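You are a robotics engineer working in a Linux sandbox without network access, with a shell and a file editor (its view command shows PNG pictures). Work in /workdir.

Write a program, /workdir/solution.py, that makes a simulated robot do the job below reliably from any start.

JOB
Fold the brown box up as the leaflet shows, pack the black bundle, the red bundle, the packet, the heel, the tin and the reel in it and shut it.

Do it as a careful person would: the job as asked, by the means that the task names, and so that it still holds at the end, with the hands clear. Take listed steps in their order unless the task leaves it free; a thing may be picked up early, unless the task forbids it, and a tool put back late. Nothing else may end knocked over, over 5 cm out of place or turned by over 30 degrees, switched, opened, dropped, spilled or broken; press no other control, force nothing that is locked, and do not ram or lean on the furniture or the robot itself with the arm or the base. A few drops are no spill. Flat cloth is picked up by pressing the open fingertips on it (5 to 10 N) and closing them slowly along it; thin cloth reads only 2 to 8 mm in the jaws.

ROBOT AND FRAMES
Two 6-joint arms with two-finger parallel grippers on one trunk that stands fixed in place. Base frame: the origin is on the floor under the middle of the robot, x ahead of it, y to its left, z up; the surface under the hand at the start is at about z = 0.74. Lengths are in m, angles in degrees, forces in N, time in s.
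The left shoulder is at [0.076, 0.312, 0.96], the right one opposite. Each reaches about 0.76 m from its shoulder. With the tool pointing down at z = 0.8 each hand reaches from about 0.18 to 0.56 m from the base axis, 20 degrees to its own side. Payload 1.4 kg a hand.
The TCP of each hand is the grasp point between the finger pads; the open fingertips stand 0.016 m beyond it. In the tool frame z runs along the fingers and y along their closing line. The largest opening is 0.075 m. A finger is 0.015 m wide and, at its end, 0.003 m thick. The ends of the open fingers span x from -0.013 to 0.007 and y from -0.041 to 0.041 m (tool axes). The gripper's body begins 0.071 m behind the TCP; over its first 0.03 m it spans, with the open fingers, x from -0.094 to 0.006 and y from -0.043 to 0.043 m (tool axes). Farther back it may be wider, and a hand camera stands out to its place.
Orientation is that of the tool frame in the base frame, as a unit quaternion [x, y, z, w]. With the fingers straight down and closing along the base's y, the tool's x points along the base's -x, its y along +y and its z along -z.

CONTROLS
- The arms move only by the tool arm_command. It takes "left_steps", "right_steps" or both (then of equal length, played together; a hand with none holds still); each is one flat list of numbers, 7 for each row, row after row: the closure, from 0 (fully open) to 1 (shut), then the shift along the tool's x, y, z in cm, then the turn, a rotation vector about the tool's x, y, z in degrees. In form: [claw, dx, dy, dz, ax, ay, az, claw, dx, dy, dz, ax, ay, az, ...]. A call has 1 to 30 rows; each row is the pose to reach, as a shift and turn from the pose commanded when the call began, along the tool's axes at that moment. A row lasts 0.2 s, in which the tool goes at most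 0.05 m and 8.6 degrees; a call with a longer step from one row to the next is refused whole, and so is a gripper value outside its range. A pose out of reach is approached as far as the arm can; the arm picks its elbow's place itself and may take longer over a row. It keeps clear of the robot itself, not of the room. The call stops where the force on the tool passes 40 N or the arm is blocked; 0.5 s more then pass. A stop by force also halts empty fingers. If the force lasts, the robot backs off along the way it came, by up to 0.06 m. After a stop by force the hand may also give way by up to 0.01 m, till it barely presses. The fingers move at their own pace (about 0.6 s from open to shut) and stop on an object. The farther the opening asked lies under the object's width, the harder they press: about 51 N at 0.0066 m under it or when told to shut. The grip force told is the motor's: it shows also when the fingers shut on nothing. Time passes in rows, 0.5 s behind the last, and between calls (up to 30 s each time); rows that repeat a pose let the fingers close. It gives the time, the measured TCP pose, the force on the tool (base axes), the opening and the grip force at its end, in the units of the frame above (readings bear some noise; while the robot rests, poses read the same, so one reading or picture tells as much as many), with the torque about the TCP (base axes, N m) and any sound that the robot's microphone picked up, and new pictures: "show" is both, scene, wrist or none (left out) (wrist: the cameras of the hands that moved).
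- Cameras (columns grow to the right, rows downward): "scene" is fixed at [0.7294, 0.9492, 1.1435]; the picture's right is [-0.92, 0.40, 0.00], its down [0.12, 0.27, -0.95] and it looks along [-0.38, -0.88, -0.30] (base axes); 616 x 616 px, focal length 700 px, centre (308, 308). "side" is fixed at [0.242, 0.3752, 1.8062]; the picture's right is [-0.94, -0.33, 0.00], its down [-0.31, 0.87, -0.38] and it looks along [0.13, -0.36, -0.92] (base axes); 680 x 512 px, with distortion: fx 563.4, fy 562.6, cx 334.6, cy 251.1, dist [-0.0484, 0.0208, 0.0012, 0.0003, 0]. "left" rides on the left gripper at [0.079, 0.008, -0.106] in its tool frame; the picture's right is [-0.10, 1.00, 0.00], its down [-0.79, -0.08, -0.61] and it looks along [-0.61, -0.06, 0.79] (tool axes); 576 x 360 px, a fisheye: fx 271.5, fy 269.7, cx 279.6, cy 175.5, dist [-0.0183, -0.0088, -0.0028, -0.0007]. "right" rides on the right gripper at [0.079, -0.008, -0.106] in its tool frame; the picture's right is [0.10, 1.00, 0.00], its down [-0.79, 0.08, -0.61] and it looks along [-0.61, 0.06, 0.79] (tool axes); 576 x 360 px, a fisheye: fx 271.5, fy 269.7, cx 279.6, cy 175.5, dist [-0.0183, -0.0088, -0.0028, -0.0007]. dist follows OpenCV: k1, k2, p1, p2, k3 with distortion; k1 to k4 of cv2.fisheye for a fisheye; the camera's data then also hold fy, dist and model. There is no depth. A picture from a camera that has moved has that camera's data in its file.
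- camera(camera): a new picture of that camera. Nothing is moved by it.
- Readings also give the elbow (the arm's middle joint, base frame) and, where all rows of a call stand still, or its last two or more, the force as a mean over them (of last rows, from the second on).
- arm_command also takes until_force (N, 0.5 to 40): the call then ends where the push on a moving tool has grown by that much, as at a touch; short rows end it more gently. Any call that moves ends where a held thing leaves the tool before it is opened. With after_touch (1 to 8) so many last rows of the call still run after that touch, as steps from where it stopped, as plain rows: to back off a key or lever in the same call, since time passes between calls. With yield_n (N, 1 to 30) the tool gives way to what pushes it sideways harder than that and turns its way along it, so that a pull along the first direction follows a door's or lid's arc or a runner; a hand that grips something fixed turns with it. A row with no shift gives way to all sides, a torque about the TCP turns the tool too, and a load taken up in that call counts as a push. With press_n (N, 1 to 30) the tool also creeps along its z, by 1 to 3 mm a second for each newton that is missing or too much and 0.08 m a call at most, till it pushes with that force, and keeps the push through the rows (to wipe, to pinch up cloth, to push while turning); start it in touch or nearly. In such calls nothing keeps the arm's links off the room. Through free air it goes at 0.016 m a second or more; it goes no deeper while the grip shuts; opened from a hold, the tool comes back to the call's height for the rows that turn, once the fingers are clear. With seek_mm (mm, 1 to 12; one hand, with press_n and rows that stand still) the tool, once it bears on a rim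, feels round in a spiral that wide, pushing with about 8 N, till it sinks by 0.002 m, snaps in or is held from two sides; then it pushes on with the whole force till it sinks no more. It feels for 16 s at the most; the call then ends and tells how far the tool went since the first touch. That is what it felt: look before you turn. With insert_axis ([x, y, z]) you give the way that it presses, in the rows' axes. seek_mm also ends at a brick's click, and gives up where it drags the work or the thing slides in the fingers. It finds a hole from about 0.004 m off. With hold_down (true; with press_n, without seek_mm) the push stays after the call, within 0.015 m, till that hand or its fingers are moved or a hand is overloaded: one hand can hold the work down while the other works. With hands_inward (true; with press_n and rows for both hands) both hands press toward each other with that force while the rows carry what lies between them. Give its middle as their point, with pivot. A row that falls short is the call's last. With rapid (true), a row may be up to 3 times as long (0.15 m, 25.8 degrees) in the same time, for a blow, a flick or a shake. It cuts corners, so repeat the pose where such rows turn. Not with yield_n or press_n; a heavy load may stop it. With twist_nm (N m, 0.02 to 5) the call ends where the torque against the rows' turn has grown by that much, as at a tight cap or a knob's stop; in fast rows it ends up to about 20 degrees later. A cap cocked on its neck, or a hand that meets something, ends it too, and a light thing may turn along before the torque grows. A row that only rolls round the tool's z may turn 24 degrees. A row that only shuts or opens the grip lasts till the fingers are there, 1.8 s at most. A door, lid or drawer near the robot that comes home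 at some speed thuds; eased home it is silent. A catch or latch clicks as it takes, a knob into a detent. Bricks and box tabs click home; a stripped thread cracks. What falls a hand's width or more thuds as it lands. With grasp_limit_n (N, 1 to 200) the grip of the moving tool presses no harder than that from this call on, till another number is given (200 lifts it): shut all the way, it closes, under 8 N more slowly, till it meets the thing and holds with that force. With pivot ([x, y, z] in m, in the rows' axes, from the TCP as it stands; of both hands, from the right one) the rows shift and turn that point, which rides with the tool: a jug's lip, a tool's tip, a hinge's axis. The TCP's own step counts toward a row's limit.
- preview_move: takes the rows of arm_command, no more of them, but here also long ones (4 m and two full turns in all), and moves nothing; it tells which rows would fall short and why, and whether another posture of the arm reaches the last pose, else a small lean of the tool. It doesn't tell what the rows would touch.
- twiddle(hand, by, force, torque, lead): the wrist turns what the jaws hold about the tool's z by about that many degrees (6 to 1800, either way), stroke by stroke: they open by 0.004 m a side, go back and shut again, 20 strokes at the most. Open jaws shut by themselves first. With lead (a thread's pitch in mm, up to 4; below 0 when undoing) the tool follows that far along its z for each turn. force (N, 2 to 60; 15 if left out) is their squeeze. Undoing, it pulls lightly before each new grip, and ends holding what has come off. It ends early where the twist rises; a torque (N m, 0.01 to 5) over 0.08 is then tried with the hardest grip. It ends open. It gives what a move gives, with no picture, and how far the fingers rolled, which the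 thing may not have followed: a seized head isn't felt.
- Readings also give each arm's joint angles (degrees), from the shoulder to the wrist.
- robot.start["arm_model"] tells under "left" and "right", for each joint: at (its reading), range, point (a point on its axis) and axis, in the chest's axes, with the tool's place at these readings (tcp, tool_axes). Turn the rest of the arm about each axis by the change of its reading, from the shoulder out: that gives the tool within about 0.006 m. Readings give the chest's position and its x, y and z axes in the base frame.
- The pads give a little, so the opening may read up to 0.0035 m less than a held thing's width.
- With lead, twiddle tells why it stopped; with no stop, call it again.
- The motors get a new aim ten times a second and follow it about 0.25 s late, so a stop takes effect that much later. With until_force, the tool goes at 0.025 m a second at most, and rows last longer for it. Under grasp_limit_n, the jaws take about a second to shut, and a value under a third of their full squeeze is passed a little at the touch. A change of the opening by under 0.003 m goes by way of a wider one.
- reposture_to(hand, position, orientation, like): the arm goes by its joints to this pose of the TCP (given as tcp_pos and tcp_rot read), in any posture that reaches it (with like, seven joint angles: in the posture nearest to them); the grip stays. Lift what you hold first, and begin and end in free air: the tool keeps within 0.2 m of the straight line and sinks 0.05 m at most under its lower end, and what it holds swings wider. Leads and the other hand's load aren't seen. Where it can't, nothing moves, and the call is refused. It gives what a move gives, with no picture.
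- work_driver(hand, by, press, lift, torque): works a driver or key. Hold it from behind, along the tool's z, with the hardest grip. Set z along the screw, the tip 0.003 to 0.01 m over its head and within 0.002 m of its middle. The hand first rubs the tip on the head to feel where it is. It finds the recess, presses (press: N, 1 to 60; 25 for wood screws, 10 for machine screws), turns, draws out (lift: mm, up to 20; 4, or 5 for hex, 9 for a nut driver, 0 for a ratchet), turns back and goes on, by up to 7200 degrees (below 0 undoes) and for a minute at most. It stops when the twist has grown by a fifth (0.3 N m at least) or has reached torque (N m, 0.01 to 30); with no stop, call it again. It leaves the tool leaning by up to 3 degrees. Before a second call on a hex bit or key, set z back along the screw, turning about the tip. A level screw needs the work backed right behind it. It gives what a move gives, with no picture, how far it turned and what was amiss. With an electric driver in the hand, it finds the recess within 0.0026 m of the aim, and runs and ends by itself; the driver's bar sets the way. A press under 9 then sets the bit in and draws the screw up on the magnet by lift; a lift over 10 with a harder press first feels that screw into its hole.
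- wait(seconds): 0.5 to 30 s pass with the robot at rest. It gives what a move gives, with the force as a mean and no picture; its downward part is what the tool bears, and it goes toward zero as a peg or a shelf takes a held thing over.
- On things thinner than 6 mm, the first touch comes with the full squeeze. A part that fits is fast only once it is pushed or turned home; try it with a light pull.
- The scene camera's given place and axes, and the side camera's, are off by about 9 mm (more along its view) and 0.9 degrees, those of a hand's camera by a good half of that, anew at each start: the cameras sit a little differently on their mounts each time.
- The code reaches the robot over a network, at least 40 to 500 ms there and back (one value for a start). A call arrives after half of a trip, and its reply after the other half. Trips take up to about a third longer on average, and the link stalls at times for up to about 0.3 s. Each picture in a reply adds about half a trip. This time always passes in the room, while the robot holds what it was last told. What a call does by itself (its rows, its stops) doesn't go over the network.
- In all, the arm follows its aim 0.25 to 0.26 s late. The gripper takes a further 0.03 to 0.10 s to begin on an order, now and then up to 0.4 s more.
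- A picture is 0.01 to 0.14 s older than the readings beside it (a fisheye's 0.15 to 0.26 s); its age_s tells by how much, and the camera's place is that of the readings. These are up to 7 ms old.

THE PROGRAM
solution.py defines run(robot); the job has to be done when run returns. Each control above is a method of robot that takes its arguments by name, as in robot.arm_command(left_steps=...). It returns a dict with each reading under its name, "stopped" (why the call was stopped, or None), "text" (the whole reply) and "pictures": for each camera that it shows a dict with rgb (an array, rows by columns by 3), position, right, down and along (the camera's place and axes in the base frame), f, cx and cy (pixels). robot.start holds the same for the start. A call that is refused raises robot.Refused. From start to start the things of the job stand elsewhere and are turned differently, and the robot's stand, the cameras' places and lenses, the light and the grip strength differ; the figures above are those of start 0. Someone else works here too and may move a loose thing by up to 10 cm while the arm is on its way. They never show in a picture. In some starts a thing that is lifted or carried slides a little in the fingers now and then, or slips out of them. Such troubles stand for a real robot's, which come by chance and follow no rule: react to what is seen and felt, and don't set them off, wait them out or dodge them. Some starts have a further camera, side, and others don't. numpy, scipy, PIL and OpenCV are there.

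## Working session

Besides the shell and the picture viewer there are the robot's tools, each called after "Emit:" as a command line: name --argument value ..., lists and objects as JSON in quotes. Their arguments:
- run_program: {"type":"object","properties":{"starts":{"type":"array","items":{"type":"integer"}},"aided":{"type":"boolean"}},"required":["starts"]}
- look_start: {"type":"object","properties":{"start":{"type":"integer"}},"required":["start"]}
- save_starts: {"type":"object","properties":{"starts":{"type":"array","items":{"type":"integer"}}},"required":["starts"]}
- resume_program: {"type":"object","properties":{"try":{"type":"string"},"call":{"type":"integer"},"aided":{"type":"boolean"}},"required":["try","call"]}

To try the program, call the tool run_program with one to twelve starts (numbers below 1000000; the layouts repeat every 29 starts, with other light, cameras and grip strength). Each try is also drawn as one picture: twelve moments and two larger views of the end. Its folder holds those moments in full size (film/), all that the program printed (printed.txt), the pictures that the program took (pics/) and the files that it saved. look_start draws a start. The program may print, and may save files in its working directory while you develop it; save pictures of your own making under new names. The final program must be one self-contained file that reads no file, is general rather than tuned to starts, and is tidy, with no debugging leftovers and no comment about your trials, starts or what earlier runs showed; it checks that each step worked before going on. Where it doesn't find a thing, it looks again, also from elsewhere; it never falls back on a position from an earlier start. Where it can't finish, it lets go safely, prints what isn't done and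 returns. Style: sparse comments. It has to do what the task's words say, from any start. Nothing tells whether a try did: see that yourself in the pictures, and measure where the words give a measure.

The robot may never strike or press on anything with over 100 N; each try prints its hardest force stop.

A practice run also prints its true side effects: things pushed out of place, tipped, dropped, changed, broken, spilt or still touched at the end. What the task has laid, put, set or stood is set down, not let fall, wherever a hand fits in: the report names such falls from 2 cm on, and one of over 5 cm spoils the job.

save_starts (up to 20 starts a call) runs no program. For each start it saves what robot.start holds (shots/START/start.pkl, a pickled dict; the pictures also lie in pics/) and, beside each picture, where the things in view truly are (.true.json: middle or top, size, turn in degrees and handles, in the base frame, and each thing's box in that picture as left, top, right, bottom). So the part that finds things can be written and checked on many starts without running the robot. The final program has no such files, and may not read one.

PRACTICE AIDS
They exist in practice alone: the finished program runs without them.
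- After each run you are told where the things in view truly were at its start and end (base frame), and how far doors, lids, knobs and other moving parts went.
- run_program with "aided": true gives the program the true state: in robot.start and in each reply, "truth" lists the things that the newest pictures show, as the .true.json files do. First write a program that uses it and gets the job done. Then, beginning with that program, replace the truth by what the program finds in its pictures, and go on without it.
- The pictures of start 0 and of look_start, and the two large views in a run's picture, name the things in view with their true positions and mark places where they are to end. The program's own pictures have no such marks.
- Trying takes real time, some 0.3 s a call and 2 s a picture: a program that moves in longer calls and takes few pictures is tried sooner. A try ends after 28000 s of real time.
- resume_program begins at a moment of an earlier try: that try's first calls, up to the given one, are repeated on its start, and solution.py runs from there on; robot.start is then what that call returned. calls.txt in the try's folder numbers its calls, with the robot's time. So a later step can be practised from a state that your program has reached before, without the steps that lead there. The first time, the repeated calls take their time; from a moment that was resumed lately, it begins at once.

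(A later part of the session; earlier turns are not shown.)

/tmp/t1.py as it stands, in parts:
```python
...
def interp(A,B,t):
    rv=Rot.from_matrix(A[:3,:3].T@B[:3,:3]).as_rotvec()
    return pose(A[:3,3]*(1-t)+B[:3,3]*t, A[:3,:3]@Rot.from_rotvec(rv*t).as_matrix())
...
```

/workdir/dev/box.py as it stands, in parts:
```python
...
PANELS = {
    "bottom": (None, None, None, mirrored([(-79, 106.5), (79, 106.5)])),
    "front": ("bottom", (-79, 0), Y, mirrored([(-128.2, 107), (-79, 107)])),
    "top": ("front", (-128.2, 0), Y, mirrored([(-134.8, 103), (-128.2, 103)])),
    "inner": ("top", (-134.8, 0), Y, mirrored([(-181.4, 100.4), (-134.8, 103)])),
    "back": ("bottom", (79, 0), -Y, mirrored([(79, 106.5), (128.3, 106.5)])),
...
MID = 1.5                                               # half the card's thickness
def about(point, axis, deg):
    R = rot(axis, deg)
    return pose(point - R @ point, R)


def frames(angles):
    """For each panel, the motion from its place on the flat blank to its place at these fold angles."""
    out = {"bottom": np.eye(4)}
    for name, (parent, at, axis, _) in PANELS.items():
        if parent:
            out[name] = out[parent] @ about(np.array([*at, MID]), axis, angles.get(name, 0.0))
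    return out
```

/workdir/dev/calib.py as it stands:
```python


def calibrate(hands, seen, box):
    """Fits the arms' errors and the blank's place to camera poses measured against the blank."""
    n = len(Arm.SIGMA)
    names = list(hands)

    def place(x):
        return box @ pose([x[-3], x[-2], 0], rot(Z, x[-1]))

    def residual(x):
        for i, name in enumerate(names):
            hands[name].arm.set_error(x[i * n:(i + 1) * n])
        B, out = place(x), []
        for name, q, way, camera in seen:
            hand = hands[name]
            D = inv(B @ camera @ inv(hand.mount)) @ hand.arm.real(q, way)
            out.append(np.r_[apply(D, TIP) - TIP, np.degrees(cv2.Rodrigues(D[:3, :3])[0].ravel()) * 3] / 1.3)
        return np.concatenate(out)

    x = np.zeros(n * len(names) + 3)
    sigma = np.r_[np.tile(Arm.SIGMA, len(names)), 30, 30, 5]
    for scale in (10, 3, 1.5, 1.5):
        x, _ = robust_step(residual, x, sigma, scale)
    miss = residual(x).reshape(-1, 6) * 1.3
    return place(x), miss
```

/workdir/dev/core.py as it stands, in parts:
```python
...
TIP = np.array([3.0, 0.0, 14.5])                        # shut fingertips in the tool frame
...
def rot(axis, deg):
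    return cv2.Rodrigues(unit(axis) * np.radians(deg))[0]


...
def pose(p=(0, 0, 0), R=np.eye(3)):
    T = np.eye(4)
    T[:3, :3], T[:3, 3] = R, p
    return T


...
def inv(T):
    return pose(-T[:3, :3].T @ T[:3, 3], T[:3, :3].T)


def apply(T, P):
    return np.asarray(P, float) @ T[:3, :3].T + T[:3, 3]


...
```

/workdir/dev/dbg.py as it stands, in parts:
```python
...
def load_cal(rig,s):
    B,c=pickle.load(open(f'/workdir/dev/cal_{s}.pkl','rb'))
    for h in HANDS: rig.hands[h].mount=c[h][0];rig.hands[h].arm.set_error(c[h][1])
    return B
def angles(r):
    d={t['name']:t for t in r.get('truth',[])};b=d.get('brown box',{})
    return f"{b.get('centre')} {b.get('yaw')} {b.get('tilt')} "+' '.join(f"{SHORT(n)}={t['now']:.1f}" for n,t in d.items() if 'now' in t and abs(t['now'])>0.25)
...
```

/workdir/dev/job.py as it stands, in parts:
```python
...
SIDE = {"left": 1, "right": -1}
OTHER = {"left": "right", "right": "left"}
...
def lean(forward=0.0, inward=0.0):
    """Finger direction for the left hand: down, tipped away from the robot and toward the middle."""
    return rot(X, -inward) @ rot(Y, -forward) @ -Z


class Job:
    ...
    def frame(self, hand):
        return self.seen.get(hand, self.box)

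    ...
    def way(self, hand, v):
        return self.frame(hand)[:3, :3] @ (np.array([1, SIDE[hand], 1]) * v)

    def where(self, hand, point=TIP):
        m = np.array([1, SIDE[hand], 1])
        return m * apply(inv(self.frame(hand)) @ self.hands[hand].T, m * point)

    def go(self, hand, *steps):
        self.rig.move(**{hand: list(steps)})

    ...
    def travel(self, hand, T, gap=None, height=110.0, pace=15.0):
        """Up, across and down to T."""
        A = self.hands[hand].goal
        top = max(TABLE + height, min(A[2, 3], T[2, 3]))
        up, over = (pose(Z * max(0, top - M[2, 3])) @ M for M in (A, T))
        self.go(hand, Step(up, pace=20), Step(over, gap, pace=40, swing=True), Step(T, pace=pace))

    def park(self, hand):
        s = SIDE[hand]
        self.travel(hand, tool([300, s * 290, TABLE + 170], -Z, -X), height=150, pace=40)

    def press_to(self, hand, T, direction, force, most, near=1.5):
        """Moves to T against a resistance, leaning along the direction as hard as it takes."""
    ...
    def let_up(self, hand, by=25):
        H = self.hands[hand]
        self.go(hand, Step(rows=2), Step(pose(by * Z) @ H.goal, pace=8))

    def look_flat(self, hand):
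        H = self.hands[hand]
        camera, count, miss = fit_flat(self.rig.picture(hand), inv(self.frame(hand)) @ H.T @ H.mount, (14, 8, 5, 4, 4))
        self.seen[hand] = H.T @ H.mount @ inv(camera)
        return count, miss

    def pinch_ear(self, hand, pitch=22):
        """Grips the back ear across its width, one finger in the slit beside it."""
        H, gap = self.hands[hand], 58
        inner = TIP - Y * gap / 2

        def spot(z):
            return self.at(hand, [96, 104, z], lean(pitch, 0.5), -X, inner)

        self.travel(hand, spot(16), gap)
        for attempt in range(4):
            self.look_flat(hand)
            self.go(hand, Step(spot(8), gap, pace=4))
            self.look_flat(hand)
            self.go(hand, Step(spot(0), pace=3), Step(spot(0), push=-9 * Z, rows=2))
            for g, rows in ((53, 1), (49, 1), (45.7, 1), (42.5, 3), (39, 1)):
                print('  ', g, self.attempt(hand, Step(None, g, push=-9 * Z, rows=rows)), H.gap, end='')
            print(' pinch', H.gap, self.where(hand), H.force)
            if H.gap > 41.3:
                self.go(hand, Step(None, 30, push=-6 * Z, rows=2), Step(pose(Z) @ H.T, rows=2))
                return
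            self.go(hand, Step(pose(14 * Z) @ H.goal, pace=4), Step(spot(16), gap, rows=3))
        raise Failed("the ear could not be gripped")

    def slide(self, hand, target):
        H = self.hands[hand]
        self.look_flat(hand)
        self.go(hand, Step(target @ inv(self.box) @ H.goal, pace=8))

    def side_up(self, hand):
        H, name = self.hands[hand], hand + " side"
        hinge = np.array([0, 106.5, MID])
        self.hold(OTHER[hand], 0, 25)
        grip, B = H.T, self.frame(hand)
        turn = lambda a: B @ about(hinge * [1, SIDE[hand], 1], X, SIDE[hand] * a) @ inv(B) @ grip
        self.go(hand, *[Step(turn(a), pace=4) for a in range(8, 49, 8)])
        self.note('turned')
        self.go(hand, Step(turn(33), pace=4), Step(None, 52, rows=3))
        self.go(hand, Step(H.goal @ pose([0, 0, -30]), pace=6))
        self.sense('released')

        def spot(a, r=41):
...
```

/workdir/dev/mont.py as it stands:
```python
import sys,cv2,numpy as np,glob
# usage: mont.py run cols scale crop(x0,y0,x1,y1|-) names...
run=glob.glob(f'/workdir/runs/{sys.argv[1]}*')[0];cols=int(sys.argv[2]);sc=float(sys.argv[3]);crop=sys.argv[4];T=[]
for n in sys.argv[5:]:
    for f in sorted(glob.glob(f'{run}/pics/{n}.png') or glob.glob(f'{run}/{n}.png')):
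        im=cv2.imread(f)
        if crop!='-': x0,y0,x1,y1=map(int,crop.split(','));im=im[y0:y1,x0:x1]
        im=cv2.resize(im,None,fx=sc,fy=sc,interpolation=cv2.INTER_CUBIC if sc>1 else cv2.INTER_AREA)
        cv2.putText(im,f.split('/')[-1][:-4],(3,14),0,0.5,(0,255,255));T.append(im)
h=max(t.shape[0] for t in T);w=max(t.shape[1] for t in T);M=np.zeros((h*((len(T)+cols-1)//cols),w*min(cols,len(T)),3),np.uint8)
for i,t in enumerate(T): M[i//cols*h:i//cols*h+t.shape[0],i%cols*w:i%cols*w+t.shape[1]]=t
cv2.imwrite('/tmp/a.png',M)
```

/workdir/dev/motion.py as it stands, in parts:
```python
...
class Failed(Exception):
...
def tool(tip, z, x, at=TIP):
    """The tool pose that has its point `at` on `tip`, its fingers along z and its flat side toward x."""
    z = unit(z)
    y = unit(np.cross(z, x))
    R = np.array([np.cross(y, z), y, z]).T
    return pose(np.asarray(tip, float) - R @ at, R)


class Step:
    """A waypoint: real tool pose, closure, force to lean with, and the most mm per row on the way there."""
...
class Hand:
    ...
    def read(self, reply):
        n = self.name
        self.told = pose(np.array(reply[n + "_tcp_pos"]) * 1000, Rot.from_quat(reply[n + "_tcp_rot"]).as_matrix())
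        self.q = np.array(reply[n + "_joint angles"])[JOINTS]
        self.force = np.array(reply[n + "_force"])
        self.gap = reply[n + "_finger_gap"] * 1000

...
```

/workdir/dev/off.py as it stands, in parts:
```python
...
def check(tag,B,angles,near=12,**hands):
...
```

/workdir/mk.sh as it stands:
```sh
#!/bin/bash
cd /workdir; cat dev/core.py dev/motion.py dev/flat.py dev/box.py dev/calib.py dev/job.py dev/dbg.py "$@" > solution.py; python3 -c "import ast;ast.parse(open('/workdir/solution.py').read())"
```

Emit:
run_program --starts '[10]' --aided true

```text
start 10: the program crashed; ended at 146 s after 103 calls; force stops 1, the hardest at 40 N; side effects: none; picture: runs/025_start10/film.png
truly, at the start (base frame, m): brown box middle [0.392, 0.04, 0.741], turned -90.0 degrees; black bundle middle [0.257, 0.29, 0.75], turned 21.0 degrees; brown box inside top [0.393, 0.04, 0.743], turned -90.0 degrees; red bundle middle [0.434, -0.251, 0.75], turned -116.0 degrees; packet middle [0.478, 0.25, 0.751], turned 163.0 degrees; heel middle [0.68, -0.226, 0.751], turned 73.0 degrees; tin middle [0.585, -0.205, 0.75], turned -2.0 degrees; reel middle [0.565, 0.24, 0.755], turned 147.0 degrees; yellow duster middle [0.373, -0.577, 0.74]; pink sock middle [0.64, -0.682, 0.743]; brown box left front ear middle [0.287, 0.172, 0.741], turned to -0.0 degrees (shut 90.0, open 0.0); brown box left side middle [0.392, 0.171, 0.741], turned to 0.0 degrees (shut 90.0, open 0.0)
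truly, at the end (base frame, m): brown box middle [0.377, 0.008, 0.742], turned -86.0 degrees; black bundle middle [0.257, 0.29, 0.75], turned 21.0 degrees; brown box inside top [0.379, 0.008, 0.743], turned -86.0 degrees; red bundle middle [0.434, -0.251, 0.75], turned -116.0 degrees; packet middle [0.478, 0.25, 0.751], turned 163.0 degrees; heel middle [0.68, -0.226, 0.751], turned 73.0 degrees; tin middle [0.585, -0.205, 0.75], turned -2.0 degrees; reel middle [0.565, 0.24, 0.755], turned 147.0 degrees; brown box right back ear middle [0.488, -0.116, 0.742], turned to -0.0 degrees (shut 90.0, open 0.0); brown box right side middle [0.385, -0.123, 0.742], turned to 0.1 degrees (shut 90.0, open 0.0); brown box right lid wing middle [0.59, -0.099, 0.742], turned to 0.0 degrees (shut 90.0, open 0.0); brown box back wall middle [0.48, 0.015, 0.742], turned to -0.0 degrees (shut 90.0, open 0.0); brown box lid middle [0.579, 0.021, 0.742], turned to -0.0 degrees (shut 90.0, open 0.0); brown box right front ear middle [0.281, -0.13, 0.742], turned to 0.0 degrees (shut 90.0, open 0.0); brown box front wall middle [0.273, 0.001, 0.742], turned to 0.0 degrees (shut 90.0, open 0.0); brown box left side middle [0.37, 0.118, 0.766], turned to 80.1 degrees (shut 90.0, open 0.0)
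truly, parts that move: brown box left front ear turns from 90 (shut) to 0 (open) degrees: -0 at the start, -8.2 to 0.1 on the way, -0.8 at the end; brown box left side turns from 90 (shut) to 0 (open) degrees: 0 at the start, 0 to 138.6 on the way, 80.1 at the end; brown box right front ear turns from 90 (shut) to 0 (open) degrees: -0 at the start, -0 to -0 on the way, 0 at the end; brown box right side turns from 90 (shut) to 0 (open) degrees: 0 at the start, 0 to 0.1 on the way, 0.1 at the end; brown box right back ear turns from 90 (shut) to 0 (open) degrees: 0 at the start, 0 to 0.1 on the way, -0 at the end; brown box front wall turns from 90 (shut) to 0 (open) degrees: -0 at the start, -0 to -0 on the way, 0 at the end; brown box wall top turns from 90 (shut) to 0 (open) degrees: -0 at the start, -0 to -0 on the way, -0 at the end; brown box inner wall turns from 90 (shut) to 0 (open) degrees: -0 at the start, -0 to -0 on the way, -0 at the end
400000000000006   49 True 48.7   45.7 True 46.5   42.5 True 43.0   39 True 42.3 pinch 42.3 [ 95.  132.   -0.1] [ 2.3 -1.6  8.1]
#55  [0.381, 0.036, 0.742] -92.0 0 
   53 True 53.6   49 True 49.6   45.7 True 46.699999999999996   42.5 True 43.2   39 True 42.6 pinch 42.6 [ 95.5 133.8  -0.1] [-1.2 -0.5 15.7]
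#68 slid [0.376, 0.009, 0.741] -87.0 0 Lside=0.9
#72 turned [0.376, 0.008, 0.741] -87.0 0 Lbear=-1.2 Lside=45.8
#74 released [0.376, 0.008, 0.741] -87.0 0 Lbear=1.3 Lside=19.5
 press (np.float64(-1.4544577390077873), np.float64(7.251293927342235)) [11.6 95.9 43.4] [-0.2  3.8  0.3]
#80 pressed [0.376, 0.008, 0.741] -87.0 0 Lside=115.2 Lbear=1.3
#81 back [0.376, 0.008, 0.741] -87.0 0 Lside=79.1 Lbear=1.3
 press (np.float64(-1.0661109280081134), np.float64(7.470263762929543)) [11.2 89.6 37.3] [-0.1  3.9  0.2]
#84 pressed [0.376, 0.008, 0.741] -87.0 0 Lside=126.5 Lbear=0.8
#85 back [0.376, 0.008, 0.741] -87.0 0 Lside=80.6 Lbear=0.7
 press (np.float64(1.3729072582405015), np.float64(6.262515411481692)) [10.2 90.4 29.2] [0.1 3.4 0.5]
#87 pressed [0.376, 0.008, 0.741] -87.0 0 Lside=133.6
#88 back [0.376, 0.008, 0.741] -87.0 0 Lside=80.6
 press (np.float64(2.7052322666676307), 10) [10.2 89.5 24.4] [0.7 7.6 3.6]
#92 pressed [0.376, 0.008, 0.741] -87.0 0 Lside=138.6 Lbear=-8.2 Lfear=-8.2
#93 back [0.376, 0.008, 0.741] -87.0 0 Lside=82.1 Lbear=-0.9 Lfear=-0.8
#98  [0.376, 0.007, 0.742] -87.0 0 Lside=80.1
== saved a at call 98
Traceback (most recent call last):
  File "solution.py", line 723, in run
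    j.pinch_ear('right');j.sense()
    ~~~~~~~~~~~^^^^^^^^^
  File "solution.py", line 612, in pinch_ear
    self.go(hand, Step(spot(0), pace=3), Step(spot(0), push=-9 * Z, rows=2))
    ~~~~~~~^^^^^^^^^^^^^^^^^^^^^^^^^^^^^^^^^^^^^^^^^^^^^^^^^^^^^^^^^^^^^^^^^
  File "solution.py", line 551, in go
    self.rig.move(**{hand: list(steps)})
    ~~~~~~~~~~~~~^^^^^^^^^^^^^^^^^^^^^^^
  File "solution.py", line 378, in move
    self.send(rows[i:i + 30])
    ~~~~~~~~~^^^^^^^^^^^^^^^^
  File "solution.py", line 391, in send
    raise Stopped(str(reply["stopped"] or "a pose was out of reach"))
<run_path>.Stopped: stopped in row 5 (right hand): the force on the tool passed its limit at 40 N (the readings are from after the stop); the commanded pose is now the measured one
```

```bash
cd /workdir; head -60 runs/025_start10/printed.txt
```

```text
#3 start [0.392, 0.04, 0.741] -90.0 0 
   53 True 53.1   49 True 49.8   45.7 True 46.6   42.5 False 43.1   39 True 42.3 pinch 42.3 [ 94.9 129.8   2.1] [ 0.9 -1.3  5.4]
#16  [0.389, 0.036, 0.741] -91.0 0 
   53 True 53.199999999999996   49 True 50.0   45.7 True 45.6   42.5 True 43.0   39 True 42.4 pinch 42.4 [ 95.1 133.6  -1.8] [-2.6 -0.4 10.3]
#29  [0.385, 0.039, 0.742] -91.0 0 Lside=0.4
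   53 True 53.0   49 True 50.2   45.7 True 47.4   42.5 False 43.3   39 True 42.0 pinch 42.0 [ 94.9 129.1   1.1] [ 1.4 -0.9  5.6]
#42  [0.382, 0.036, 0.742] -92.0 0 
   53 True 53.400000000000006   49 True 48.7   45.7 True 46.5   42.5 True 43.0   39 True 42.3 pinch 42.3 [ 95.  132.   -0.1] [ 2.3 -1.6  8.1]
#55  [0.381, 0.036, 0.742] -92.0 0 
   53 True 53.6   49 True 49.6   45.7 True 46.699999999999996   42.5 True 43.2   39 True 42.6 pinch 42.6 [ 95.5 133.8  -0.1] [-1.2 -0.5 15.7]
#68 slid [0.376, 0.009, 0.741] -87.0 0 Lside=0.9
#72 turned [0.376, 0.008, 0.741] -87.0 0 Lbear=-1.2 Lside=45.8
#74 released [0.376, 0.008, 0.741] -87.0 0 Lbear=1.3 Lside=19.5
 press (np.float64(-1.4544577390077873), np.float64(7.251293927342235)) [11.6 95.9 43.4] [-0.2  3.8  0.3]
#80 pressed [0.376, 0.008, 0.741] -87.0 0 Lside=115.2 Lbear=1.3
#81 back [0.376, 0.008, 0.741] -87.0 0 Lside=79.1 Lbear=1.3
 press (np.float64(-1.0661109280081134), np.float64(7.470263762929543)) [11.2 89.6 37.3] [-0.1  3.9  0.2]
#84 pressed [0.376, 0.008, 0.741] -87.0 0 Lside=126.5 Lbear=0.8
#85 back [0.376, 0.008, 0.741] -87.0 0 Lside=80.6 Lbear=0.7
 press (np.float64(1.3729072582405015), np.float64(6.262515411481692)) [10.2 90.4 29.2] [0.1 3.4 0.5]
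#87 pressed [0.376, 0.008, 0.741] -87.0 0 Lside=133.6
#88 back [0.376, 0.008, 0.741] -87.0 0 Lside=80.6
 press (np.float64(2.7052322666676307), 10) [10.2 89.5 24.4] [0.7 7.6 3.6]
#92 pressed [0.376, 0.008, 0.741] -87.0 0 Lside=138.6 Lbear=-8.2 Lfear=-8.2
#93 back [0.376, 0.008, 0.741] -87.0 0 Lside=82.1 Lbear=-0.9 Lfear=-0.8
#98  [0.376, 0.007, 0.742] -87.0 0 Lside=80.1
== saved a at call 98
Traceback (most recent call last):
  File "solution.py", line 723, in run
    j.pinch_ear('right');j.sense()
    ~~~~~~~~~~~^^^^^^^^^
  File "solution.py", line 612, in pinch_ear
    self.go(hand, Step(spot(0), pace=3), Step(spot(0), push=-9 * Z, rows=2))
    ~~~~~~~^^^^^^^^^^^^^^^^^^^^^^^^^^^^^^^^^^^^^^^^^^^^^^^^^^^^^^^^^^^^^^^^^
  File "solution.py", line 551, in go
    self.rig.move(**{hand: list(steps)})
    ~~~~~~~~~~~~~^^^^^^^^^^^^^^^^^^^^^^^
  File "solution.py", line 378, in move
    self.send(rows[i:i + 30])
    ~~~~~~~~~^^^^^^^^^^^^^^^^
  File "solution.py", line 391, in send
    raise Stopped(str(reply["stopped"] or "a pose was out of reach"))
<run_path>.Stopped: stopped in row 5 (right hand): the force on the tool passed its limit at 40 N (the readings are from after the stop); the commanded pose is now the measured one
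```

```bash
cd /workdir
ls runs/025_start10/pics | tail -12; python3 dev/mont.py 025 2 1 - '*_right' '1*_side' '1*_scene'
```

```text
072_left.json
072_left.png
081_left.json
081_left.png
119_side.json
119_side.png
120_scene.json
120_scene.png
122_right.json
122_right.png
124_right.json
124_right.png
```

View /workdir/runs/025_start10/film.png

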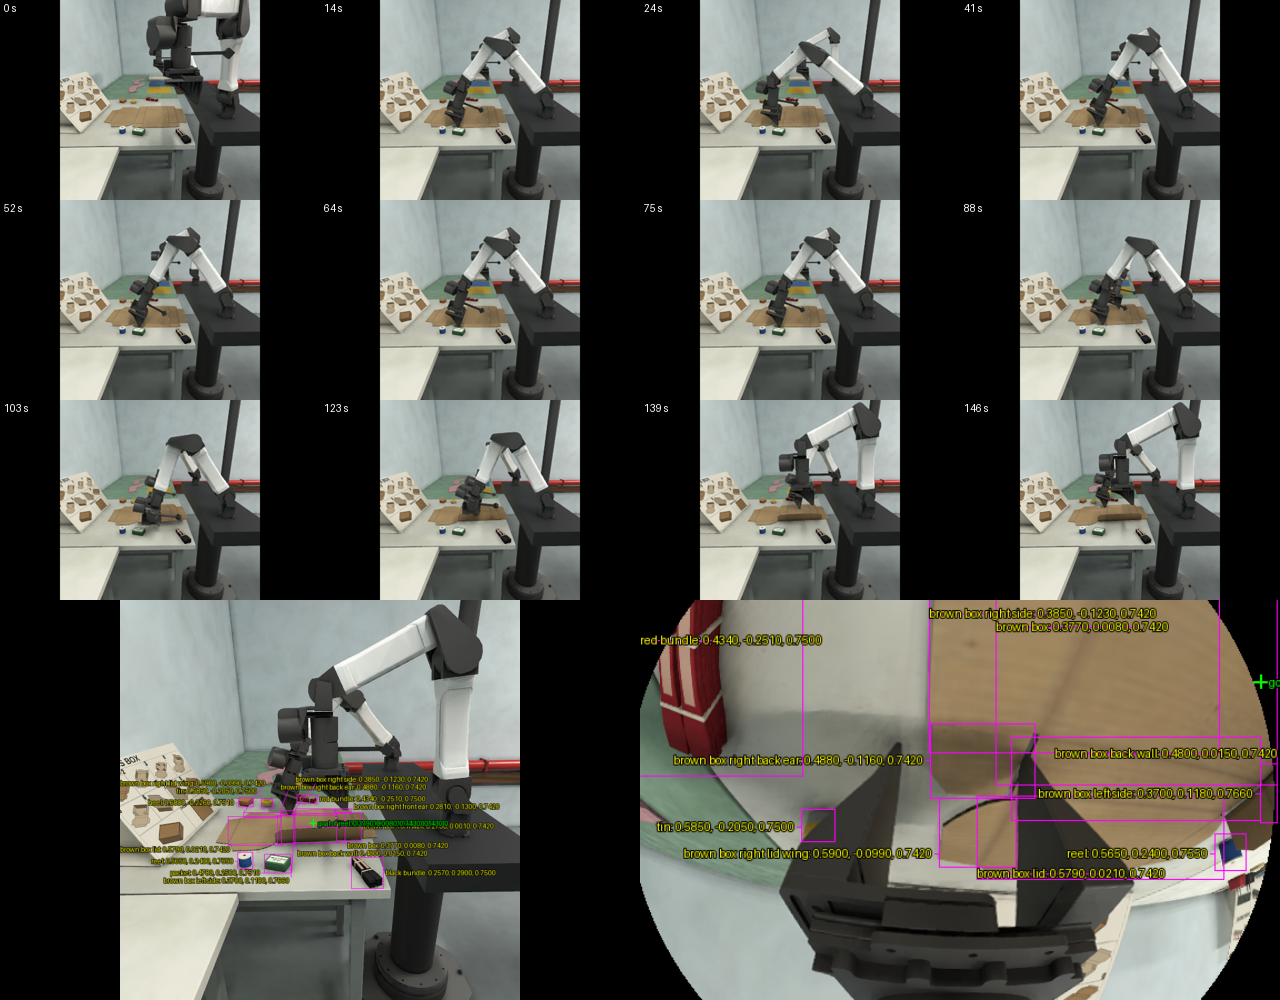

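```bash
cd /workdir
python3 - <<'E'
s=open('/workdir/dev/job.py').read()
a=s.index('    def pinch_ear')
s=s[:a]+'''    def pinch_ear(self, hand, pitch=22):
        """Grips the back ear across its width, one finger in the slit beside it."""
        H, gap = self.hands[hand], 58
        inner = TIP - Y * gap / 2

        def spot(z):
            return self.at(hand, [96, 103, z], lean(pitch, 0.5), -X, inner)

        self.travel(hand, spot(16), gap)
        for attempt in range(5):
            self.look_flat(hand)
            self.go(hand, Step(spot(8), gap, pace=4))
            self.look_flat(hand)
            self.attempt(hand, Step(spot(0), pace=3), Step(spot(0), push=-8 * Z, rows=2))
            for g, rows in ((53, 1), (49, 1), (45.7, 1), (42.5, 3), (39, 1)):
                self.attempt(hand, Step(None, g, push=-8 * Z, rows=rows))
            print(' pinch', H.gap, self.where(hand), H.force)
            if H.gap > 41.3:
                self.go(hand, Step(None, 30, push=-6 * Z, rows=2), Step(pose(Z) @ H.T, rows=2))
                return
            self.go(hand, Step(pose(14 * Z) @ H.goal, pace=4), Step(spot(16), gap, rows=3))
        raise Failed("the ear could not be gripped")

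    def slide(self, hand, target):
        H = self.hands[hand]
        self.look_flat(hand)
        self.go(hand, Step(target @ inv(self.box) @ H.goal, pace=8))

    def against(self, hand, panel, angles, spot, z, x, away=0.0):
        """The pose in which the shut fingers touch a panel's outer face, their tip over this spot of the blank."""
        F = frames({**self.angles, **angles})[panel]
        m = np.array([1, SIDE[hand], 1])
        T = tool(apply(F, m * [*spot, 0]), m * z, m * x)
        P = apply(inv(F) @ T, FINGERS)
        depth = P[within(PANELS[panel][3], P), 2].max()
        return self.frame(hand) @ pose(-(depth + away) * F[:3, 2]) @ T, self.frame(hand)[:3, :3] @ F[:3, 2]

    def push_over(self, hand, panel, spot, grip, end, force, start=None, back=30):
        """Pushes a panel round its crease; grip gives the finger's directions at each angle."""
        first = self.angles[panel] if start is None else start

        def at(a, away=0.0):
            return self.against(hand, panel, {panel: a}, spot, *grip(a), away)

        steps = []
        for a in np.linspace(first, end, int((end - first) / 8) + 2):
            T, normal = at(a)
            steps.append(Step(T, push=normal * force * min(1, (a - first) / 20), pace=6))
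        self.go(hand, *steps)
        print(' press', self.press_to(hand, T, normal, force, 2.5 * force), self.where(hand), self.hands[hand].force)
        self.note('pressed')
        self.go(hand, *[Step(at(a, 3)[0], pace=6) for a in np.linspace(end, end - back, 4)[1:]])

    def side_up(self, hand):
        H, name = self.hands[hand], hand + " side"
        hinge = np.array([0, 106.5, MID])
        self.hold(OTHER[hand], 0, 25)
        grip, B = H.T, self.frame(hand)
        turn = lambda a: B @ about(hinge * [1, SIDE[hand], 1], X, SIDE[hand] * a) @ inv(B) @ grip
        self.go(hand, *[Step(turn(a), pace=4) for a in range(8, 49, 8)])
        self.note('turned')
        self.go(hand, Step(turn(30), pace=4), Step(None, 52, rows=3))
        self.go(hand, Step(H.goal @ pose([0, 0, -30]), pace=6))
        self.sense('released')
        a = self.angles[name]
        grip = lambda a: (lean(10, 45), -X)
        T = self.against(hand, name, {}, (10, 147), *grip(a), 4)[0]
        self.travel(hand, pose(self.way(hand, 22 * Y + 3 * Z)) @ T, 0, height=70)
        self.go(hand, Step(T, pace=6))
        return grip

    def ear_in(self, hand, which):
        name, s = f"{hand} {which} ear", 1 if which == "back" else -1
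        if s > 0:
            grip = lambda a: (lean(0, 15 - a / 8), -X)
        else:
            grip = lambda a: (lean(a / 4, 20 - a / 10), rot(Z, 45 + a / 5) @ -X)
        spot = (s * 118, 134)
        self.travel(hand, self.against(hand, name, {}, spot, *grip(0), 14)[0], 0, height=80)
        self.push_over(hand, name, spot, grip, 112, 1.3, back=38)
        self.sense(name)
        self.let_up(hand, 45)
'''
open('/workdir/dev/job.py','w').write(s)
s=open('/workdir/dev/box.py').read()
s+='''

def within(outline, P):
    """Which points lie over a convex outline."""
    O = np.array(outline, float)
    E = np.roll(O, -1, 0) - O
    turn = E[:, 0] * (P[:, None, 1] - O[:, 1]) - E[:, 1] * (P[:, None, 0] - O[:, 0])
    return (turn >= 0).all(1) | (turn <= 0).all(1)


def finger_points():
    """The skin of the shut fingers in the tool frame."""
    out = []
    for z in np.arange(15.0, -60, -1.5):
        flare = np.interp(-z, [-15, -9.5, 2, 22, 43, 55, 60], [-3, -8, -17, -30, -50, -75, -94])
        half = np.interp(-z, [-15, -12, 0, 12, 20, 50, 70], [2.7, 3.1, 5.3, 7.4, 10.5, 23, 25])
        out += [(x, s * half * np.interp(x, [-94, 7], [0.5, 1]), z) for x in np.linspace(7, flare, 8) for s in (1, -1)]
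    return np.array(out)


FINGERS = finger_points()
'''
open('/workdir/dev/box.py','w').write(s)
E
cat > /tmp/t.py <<'E'
exec(open('/workdir/dev/off.py').read())
j=Job.__new__(Job);j.seen={};j.angles={n:0. for n in PANELS};j.hands=HH
print(HH['left'].arm.low,HH['left'].arm.high)
for bx in (350,390):
  j.box=B=pose([bx,0,740]);j.angles.update({'left side':80,'right side':80})
  hold=j.at('right',[0,25,3],lean(15,25))
  for which,s in (('front',-1),('back',1)):
    name=f'left {which} ear'
    grip=(lambda a: (lean(0, 15 - a / 8), -X)) if s>0 else (lambda a: (lean(a / 4, 20 - a / 10), rot(Z, 45 + a / 5) @ -X))
    for a in (0,30,60,90,112):
        T,n=j.against('left',name,{name:a},(s*118,134),*grip(a))
        F=B@frames({**j.angles,name:a})[name];P=apply(inv(F)@T,FINGERS);P=P[within(PANELS[name][3],P)];c=P[P[:,2].argmax()]
        check(f'{bx} {which} {a} contact {c} tip {apply(inv(F)@T,TIP)}',B,{**j.angles,name:a},near=6,left=(T,0),right=(hold,0))
E
python3 /tmp/t.py
```

```text
[-148.  -88.   18.  -88.    2. -118.] [173. 118. 175.  88. 178. 118.]
350 front 0 contact [-119.1  134.3    0. ] tip [-118.   134.    -4.7] | L room 26 tip-Lfear 0 | R room 51 tip-bottom -1 | apart 148
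350 front 30 contact [-120.9  134.     0. ] tip [-118.   134.    -3.9] | L room 23 tip-Lfear 0 | R room 51 tip-bottom -1 | apart 115
350 front 60 contact [-112.2  134.7   -0. ] tip [-118.  134.   -3.] | L room 21 tip-Lfear 0 | R room 51 tip-bottom -1 | apart 83
350 front 90 contact [-103.8  152.1   -0. ] tip [-118.   134.    -6.5] | L room 12 tip-Lfear 0 cam-PLATE 13 | R room 51 tip-bottom -1 | apart 58
350 front 112 contact [-105.9  152.6    0. ] tip [-118.   134.    -8.8] | L room 6 q[ 47.   9. 154.  -9. 104. 112.] tip-Lfear 0 cam-PLATE 12 | R room 51 tip-bottom -1 | apart 45
350 back 0 contact [114.  151.9   0. ] tip [118.  134.   -4.3] | L room 38 tip-Lbear -0 finger-Lbear 5 | R room 51 tip-bottom -1 | apart 136
350 back 30 contact [117.1 150.1   0. ] tip [118.  134.   -6.5] | L room 35 tip-Lbear -0 | R room 51 tip-bottom -1 | apart 112
350 back 60 contact [121.1 148.3   0. ] tip [118.  134.   -6.4] | L room 33 tip-Lbear 0 | R room 51 tip-bottom -1 | apart 85
350 back 90 contact [115.3 133.8  -0. ] tip [118. 134.  -4.] | L room 33 tip-Lbear 0 finger-Lbear 5 | R room 51 tip-bottom -1 | apart 64
350 back 112 contact [116.7 150.7   0. ] tip [118.  134.   -4.8] | L room 34 tip-Lbear 0 | R room 51 tip-bottom -1 | apart 59
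390 front 0 contact [-119.1  134.3    0. ] tip [-118.   134.    -4.7] | L room 36 tip-Lfear 0 | R room 61 tip-bottom -1 | apart 148
390 front 30 contact [-120.9  134.     0. ] tip [-118.   134.    -3.9] | L room 31 tip-Lfear 0 | R room 61 tip-bottom -1 | apart 115
390 front 60 contact [-112.2  134.7    0. ] tip [-118.  134.   -3.] | L room 27 tip-Lfear 0 | R room 61 tip-bottom -1 | apart 83
390 front 90 contact [-103.8  152.1   -0. ] tip [-118.   134.    -6.5] | L room 18 tip-Lfear 0 | R room 61 tip-bottom -1 | apart 58
390 front 112 contact [-105.9  152.6   -0. ] tip [-118.   134.    -8.8] | L room 12 tip-Lfear 0 | R room 61 tip-bottom -1 | apart 45
390 back 0 contact [114.  151.9   0. ] tip [118.  134.   -4.3] | L room 28 tip-Lbear -0 finger-Lbear 5 | R room 61 tip-bottom -1 | apart 136
390 back 30 contact [117.1 150.1   0. ] tip [118.  134.   -6.5] | L room 23 tip-Lbear -0 | R room 61 tip-bottom -1 | apart 112
390 back 60 contact [121.1 148.3   0. ] tip [118.  134.   -6.4] | L room 21 tip-Lbear 0 | R room 61 tip-bottom -1 | apart 85
390 back 90 contact [115.3 133.8  -0. ] tip [118. 134.  -4.] | L room 24 tip-Lbear 0 finger-Lbear 5 | R room 61 tip-bottom -1 | apart 64
390 back 112 contact [116.7 150.7   0. ] tip [118.  134.   -4.8] | L room 25 tip-Lbear 0 | R room 61 tip-bottom -1 | apart 59
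```

```bash
cd /workdir && cat >> dev/job.py <<'E'

    def wall_grip(self, hand, x, tilt, height=14):
        """The pose for gripping a side wall, the fingers in its plane and tipped along it."""
        F = frames(self.angles)[hand + " side"]
        m = np.array([1, SIDE[hand], 1])
        z = F[:3, :3] @ (m * (rot(Z, tilt) @ -Y))
        return self.frame(hand) @ tool(apply(F, m * [x, 106.5 + height, MID]), z, -X)

    def tipped(self, end, deg, reach):
        """The box tipped up about its front (-1) or back (1) crease, that crease moved to x = reach."""
        crease = np.array([79.0 * end, 0, 0])
        shift = [reach - apply(self.box, crease)[0], 0, 0]
        return pose(shift) @ self.box @ about(crease, Y, end * deg)
E
cat > /tmp/t.py <<'E'
exec(open('/workdir/dev/off.py').read())
j=Job.__new__(Job);j.seen={};j.angles={n:0. for n in PANELS};j.hands=HH
for bx in (350,390):
  j.box=B=pose([bx,0,740]);j.angles.update({n:80 for n in PANELS if 'side' in n or 'ear' in n})
  for end,g,t0,xc,name in ((-1,-20,-20,410,'front'),(1,35,45,370,'back')):
    T=j.wall_grip('left',g,t0)
    for p in (0,20,40,60,75,85):
        x0=bx+79*end;Bp=j.tipped(end,p,x0+(xc-x0)*np.clip((p-15)/55,0,1))
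        check(f'{bx} {name} {p}',Bp,{**j.angles,name:p},near=8,left=(Bp@inv(B)@T,3))
E
python3 /tmp/t.py
```

```text
350 front 0 | L room 33 tip-Lside -0 finger-Lside -0 finger-Lbear 4
350 front 20 | L room 54 tip-Lside -0 finger-Lside -0 finger-Lbear 4
350 front 40 | L room 52 tip-Lside -0 finger-Lside -0 finger-Lbear 4
350 front 60 | L room 39 tip-Lside -0 finger-Lside -0 finger-Lbear 4
350 front 75 | L room 28 tip-Lside -0 finger-Lside -0 finger-Lbear 4
350 front 85 | L room 20 tip-Lside -0 finger-Lside -0 finger-Lbear 4
350 back 0 | L room 30 tip-Lside -0 finger-Lside -0
350 back 20 | L room 49 tip-Lside -0 finger-Lside -0
350 back 40 | L room 54 tip-Lside -0 finger-Lside -0
350 back 60 | L room 27 tip-Lside -0 finger-Lside -0
350 back 75 | L room 4 q[20. 67. 54. 84. 73. 25.] tip-Lside -0 finger-Lside -0
350 back 85 | L room -99 q[ 19.  87.  20. 108.  71.  23.] tip-Lside -0 finger-Lside -0
390 front 0 | L room 24 tip-Lside -0 finger-Lside -0 finger-Lbear 4
390 front 20 | L room 50 tip-Lside -0 finger-Lside -0 finger-Lbear 4
390 front 40 | L room 58 tip-Lside -0 finger-Lside -0 finger-Lbear 4
390 front 60 | L room 41 tip-Lside -0 finger-Lside -0 finger-Lbear 4
390 front 75 | L room 28 tip-Lside -0 finger-Lside -0 finger-Lbear 4
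390 front 85 | L room 20 tip-Lside -0 finger-Lside -0 finger-Lbear 4
390 back 0 | L room 38 tip-Lside -0 finger-Lside -0
390 back 20 | L room 58 tip-Lside -0 finger-Lside -0
390 back 40 | L room 52 tip-Lside -0 finger-Lside -0
390 back 60 | L room 26 tip-Lside -0 finger-Lside -0
390 back 75 | L room 4 q[20. 67. 54. 84. 73. 25.] tip-Lside -0 finger-Lside -0
390 back 85 | L room -99 q[ 19.  87.  20. 108.  71.  23.] tip-Lside -0 finger-Lside -0
```

```bash
cd /workdir && tail -20 dev/job.py && cat >> dev/job.py <<'E'

    def tip_box(self, hand, end, most):
        """Starts the front or back crease: holds a side wall and tips the box up while the flap stays on the table."""
        H = self.hands[hand]
        x, tilt, reach = (-22, -20, 410) if end < 0 else (35, 45, 365)
        T = self.wall_grip(hand, x, tilt)
        self.travel(hand, pose(55 * Z) @ T, 30, height=90)
        self.go(hand, Step(T, pace=8), Step(None, 0, rows=4))
        print(' wall grip', H.gap, self.where(hand))
        self.note('gripped')
        grip, first = inv(self.box) @ T, apply(self.box, [79.0 * end, 0, 0])[0]
        at = lambda a: pose(2 * Z * min(1, a / 10)) @ self.tipped(end, a, first + (reach - first) * np.clip((a - 15) / 55, 0, 1)) @ grip
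        turns = np.linspace(0, most, 12)
        self.go(hand, *[Step(at(a), pace=12) for a in turns[1:]])
        self.sense('tipped', ('side', 'scene'))
        self.go(hand, *[Step(at(a), pace=14) for a in turns[-2::-1]])
        self.note('down')
        self.go(hand, Step(None, 30, rows=3), Step(pose(60 * Z) @ T, pace=10))
E
cat > dev/e1.py <<'E'
def run(robot):
    j=Job(robot);j.box=load_cal(j.rig,10)
    j.park('right');j.park('left')
    j.sense('start',('side',))
    j.pinch_ear('left');j.slide('left',pose([370,0,740]));j.sense('slid')
    g=j.side_up('left');j.push_over('left','left side',(10,147),g,110,4,back=45);j.sense('rest')
    j.let_up('left',50);j.let_up('right');j.park('left');j.sense('',('side',));j.save('a')
    j.pinch_ear('right');j.sense()
    g=j.side_up('right')
    for end in (60,80,90,100,110):
        j.push_over('right','right side',(10,147),g,end,4,back=42);j.sense('rest')
    j.let_up('right',50);j.sense('',('side',));j.save('b')
    for w in ('front','back'): j.ear_in('right',w)
    j.let_up('left',60);j.park('right');j.hold('right',0,25);j.sense('',('side',))
    for w in ('front','back'): j.ear_in('left',w)
    j.let_up('right',60);j.park('right');j.sense('',('side','scene'));j.save('c')
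    j.tip_box('left',-1,78);j.sense('',('side','scene'));j.save('d')
E
./mk.sh dev/e1.py
```

```text
        else:
            grip = lambda a: (lean(a / 4, 20 - a / 10), rot(Z, 45 + a / 5) @ -X)
        spot = (s * 118, 134)
        self.travel(hand, self.against(hand, name, {}, spot, *grip(0), 14)[0], 0, height=80)
        self.push_over(hand, name, spot, grip, 112, 1.3, back=38)
        self.sense(name)
        self.let_up(hand, 45)

    def wall_grip(self, hand, x, tilt, height=14):
        """The pose for gripping a side wall, the fingers in its plane and tipped along it."""
        F = frames(self.angles)[hand + " side"]
        m = np.array([1, SIDE[hand], 1])
        z = F[:3, :3] @ (m * (rot(Z, tilt) @ -Y))
        return self.frame(hand) @ tool(apply(F, m * [x, 106.5 + height, MID]), z, -X)

    def tipped(self, end, deg, reach):
        """The box tipped up about its front (-1) or back (1) crease, that crease moved to x = reach."""
        crease = np.array([79.0 * end, 0, 0])
        shift = [reach - apply(self.box, crease)[0], 0, 0]
        return pose(shift) @ self.box @ about(crease, Y, end * deg)
```

Emit:
run_program --starts '[10]' --aided true

```text
start 10: the program ran to its end; ended at 232 s after 118 calls; force stops 0; side effects: none; picture: runs/026_start10/film.png
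truly, at the start (base frame, m): brown box middle [0.392, 0.04, 0.741], turned -90.0 degrees; black bundle middle [0.257, 0.29, 0.75], turned 21.0 degrees; brown box inside top [0.393, 0.04, 0.743], turned -90.0 degrees; red bundle middle [0.434, -0.251, 0.75], turned -116.0 degrees; packet middle [0.478, 0.25, 0.751], turned 163.0 degrees; heel middle [0.68, -0.226, 0.751], turned 73.0 degrees; tin middle [0.585, -0.205, 0.75], turned -2.0 degrees; reel middle [0.565, 0.24, 0.755], turned 147.0 degrees; yellow duster middle [0.373, -0.577, 0.74]; pink sock middle [0.64, -0.682, 0.743]; brown box left front ear middle [0.287, 0.172, 0.741], turned to -0.0 degrees (shut 90.0, open 0.0); brown box left side middle [0.392, 0.171, 0.741], turned to 0.0 degrees (shut 90.0, open 0.0)
truly, at the end (base frame, m): brown box middle [0.36, -0.001, 0.742], turned -93.0 degrees; black bundle middle [0.257, 0.29, 0.75], turned 21.0 degrees; brown box inside top [0.362, -0.001, 0.743], turned -93.0 degrees; red bundle middle [0.434, -0.251, 0.75], turned -116.0 degrees; packet middle [0.478, 0.25, 0.751], turned 163.0 degrees; heel middle [0.68, -0.226, 0.751], turned 73.0 degrees; tin middle [0.585, -0.205, 0.75], turned -2.0 degrees; reel middle [0.565, 0.24, 0.755], turned 147.0 degrees; brown box left side middle [0.367, 0.122, 0.76], turned to 46.9 degrees (shut 90.0, open 0.0); brown box left front ear middle [0.279, 0.107, 0.778], turned to 66.9 degrees (shut 90.0, open 0.0); brown box left back ear middle [0.46, 0.103, 0.773], turned to 46.7 degrees (shut 90.0, open 0.0); brown box front wall middle [0.257, 0.004, 0.742], turned to 0.1 degrees (shut 90.0, open 0.0); brown box back wall middle [0.464, -0.006, 0.742], turned to -0.0 degrees (shut 90.0, open 0.0); brown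 box wall top middle [0.229, 0.006, 0.742], turned to -0.0 degrees (shut 90.0, open 0.0); brown box inner wall middle [0.202, 0.007, 0.742], turned to -0.0 degrees (shut 90.0, open 0.0); brown box left lid wing middle [0.572, 0.109, 0.742], turned to 0.1 degrees (shut 90.0, open 0.0)
truly, parts that move: brown box left front ear turns from 90 (shut) to 0 (open) degrees: -0 at the start, -0 to 131.5 on the way, 66.9 at the end; brown box left side turns from 90 (shut) to 0 (open) degrees: 0 at the start, 0 to 113.6 on the way, 46.9 at the end; brown box right front ear turns from 90 (shut) to 0 (open) degrees: -0 at the start, -0 to 119.6 on the way, 61.7 at the end; brown box right side turns from 90 (shut) to 0 (open) degrees: 0 at the start, 0 to 102.2 on the way, 51 at the end; brown box right back ear turns from 90 (shut) to 0 (open) degrees: 0 at the start, -4.2 to 126.6 on the way, 65.4 at the end; brown box front wall turns from 90 (shut) to 0 (open) degrees: -0 at the start, -0 to 0.1 on the way, 0.1 at the end; brown box wall top turns from 90 (shut) to 0 (open) degrees: -0 at the start, -0 to -0 on the way, -0 at the end; brown box inner wall turns from 90 (shut) to 0 (open) degrees: -0 at the start, -0 to -0 on the way, -0 at the end
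 0 Rside=36.5 Lside=59.9 Rbear=0.6
 press (np.float64(-0.923899225466912), np.float64(6.065836344737822)) [ 10.7 109.8  41.5] [-0.3 -3.6 -1.2]
#67 pressed [0.377, -0.003, 0.741] -89.0 0 Rside=84.3 Lside=59.9 Rbear=0.6
#68 rest [0.377, -0.002, 0.741] -89.0 0 Rside=44.2 Lside=59.9 Rbear=0.6
 press (np.float64(1.059062079256901), np.float64(4.62567766160746)) [  9.3 104.9  39.6] [ 1.2 -4.1 -0.4]
#71 pressed [0.377, -0.002, 0.741] -89.0 0 Rside=92.5 Lside=59.9 Rbear=0.6
#72 rest [0.377, -0.002, 0.741] -89.0 0 Rside=50.1 Lside=59.9 Rbear=0.6
 press (np.float64(0.5676851889046783), np.float64(6.338657271858824)) [ 5.7 98.6 35.7] [ 2.3 -3.6  0.5]
#76 pressed [0.377, -0.002, 0.741] -89.0 0 Rside=102.2 Lside=59.9 Rbear=0.6
#77 rest [0.377, -0.002, 0.741] -89.0 0 Rside=56.6 Lside=59.9 Rbear=0.6
#79  [0.377, -0.002, 0.741] -89.0 0 Rside=56.6 Lside=59.9 Rbear=0.6
== saved b at call 79
 press (np.float64(-4.7143335364982955), 1.3) [-61.6  89.9  51.8] [ 0.  -1.2 -0.6]
#82 pressed [0.377, -0.002, 0.741] -89.0 0 Rfear=119.6 Rside=51.0 Lside=59.8 Lbear=0.9
#83 right front ear [0.377, -0.002, 0.741] -89.0 0 Rfear=67.3 Lside=59.8 Rside=51.1
 press (np.float64(-8.038765574517543), 1.3) [59.4 95.5 43.8] [ 0.6 -0.5 -0.4]
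#87 pressed [0.377, -0.002, 0.741] -89.0 0 Rbear=126.6 Rside=51.0 Lside=59.8 Lbear=0.9
#88 right back ear [0.377, -0.002, 0.741] -89.0 0 Rbear=78.0 Lside=59.8 Rside=50.8
#95  [0.379, 0.001, 0.741] -89.0 0 Rside=51.0 Lside=59.8 Rfear=61.8 Rbear=65.4
 press (np.float64(-2.492669643533859), 1.3) [-64.9  87.   47.8] [ 1.2 -0.9 -0.7]
#98 pressed [0.379, 0.001, 0.741] -89.0 0 Lfear=122.6 Lside=56.8 Rside=51.0 Rfear=61.8 Rbear=65.4
#99 left front ear [0.379, 0.001, 0.741] -89.0 0 Lfear=78.6 Rside=51.0 Lside=56.1 Rfear=61.8 Rbear=65.4
 press (np.float64(-6.374460935461536), 1.3) [61.  90.8 42.5] [ 2.4 -0.9 -0.6]
#103 pressed [0.379, 0.001, 0.741] -89.0 0 Lbear=114.7 Lside=60.7 Rside=51.0 Rfear=61.8 Rbear=65.4
#104 left back ear [0.379, 0.001, 0.741] -89.0 0 Lbear=75.1 Rside=51.0 Lside=56.7 Rfear=61.8 Rbear=65.4
#109  [0.378, 0.001, 0.741] -89.0 0 Lbear=60.2 Lside=56.3 Lfear=67.3 Rbear=65.4
== saved c at call 109
 wall grip 0.2 [-24.  114.2  16.1]
#111 gripped [0.375, -0.009, 0.741] -91.0 0 Lside=33.3 Lfear=67.0 Lbear=43.0
#114 tipped [0.37, -0.006, 0.742] -91.0 0 Lside=46.9 Lbear=46.7 Lfear=67.0
#115 down [0.368, -0.004, 0.742] -93.0 0 Lside=47.5 Lfear=67.0 Lbear=38.9 bwall=0.3
#118  [0.36, -0.001, 0.742] -93.0 0 Lside=46.9 Lfear=66.9 Lbear=46.7
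== saved d at call 118
```

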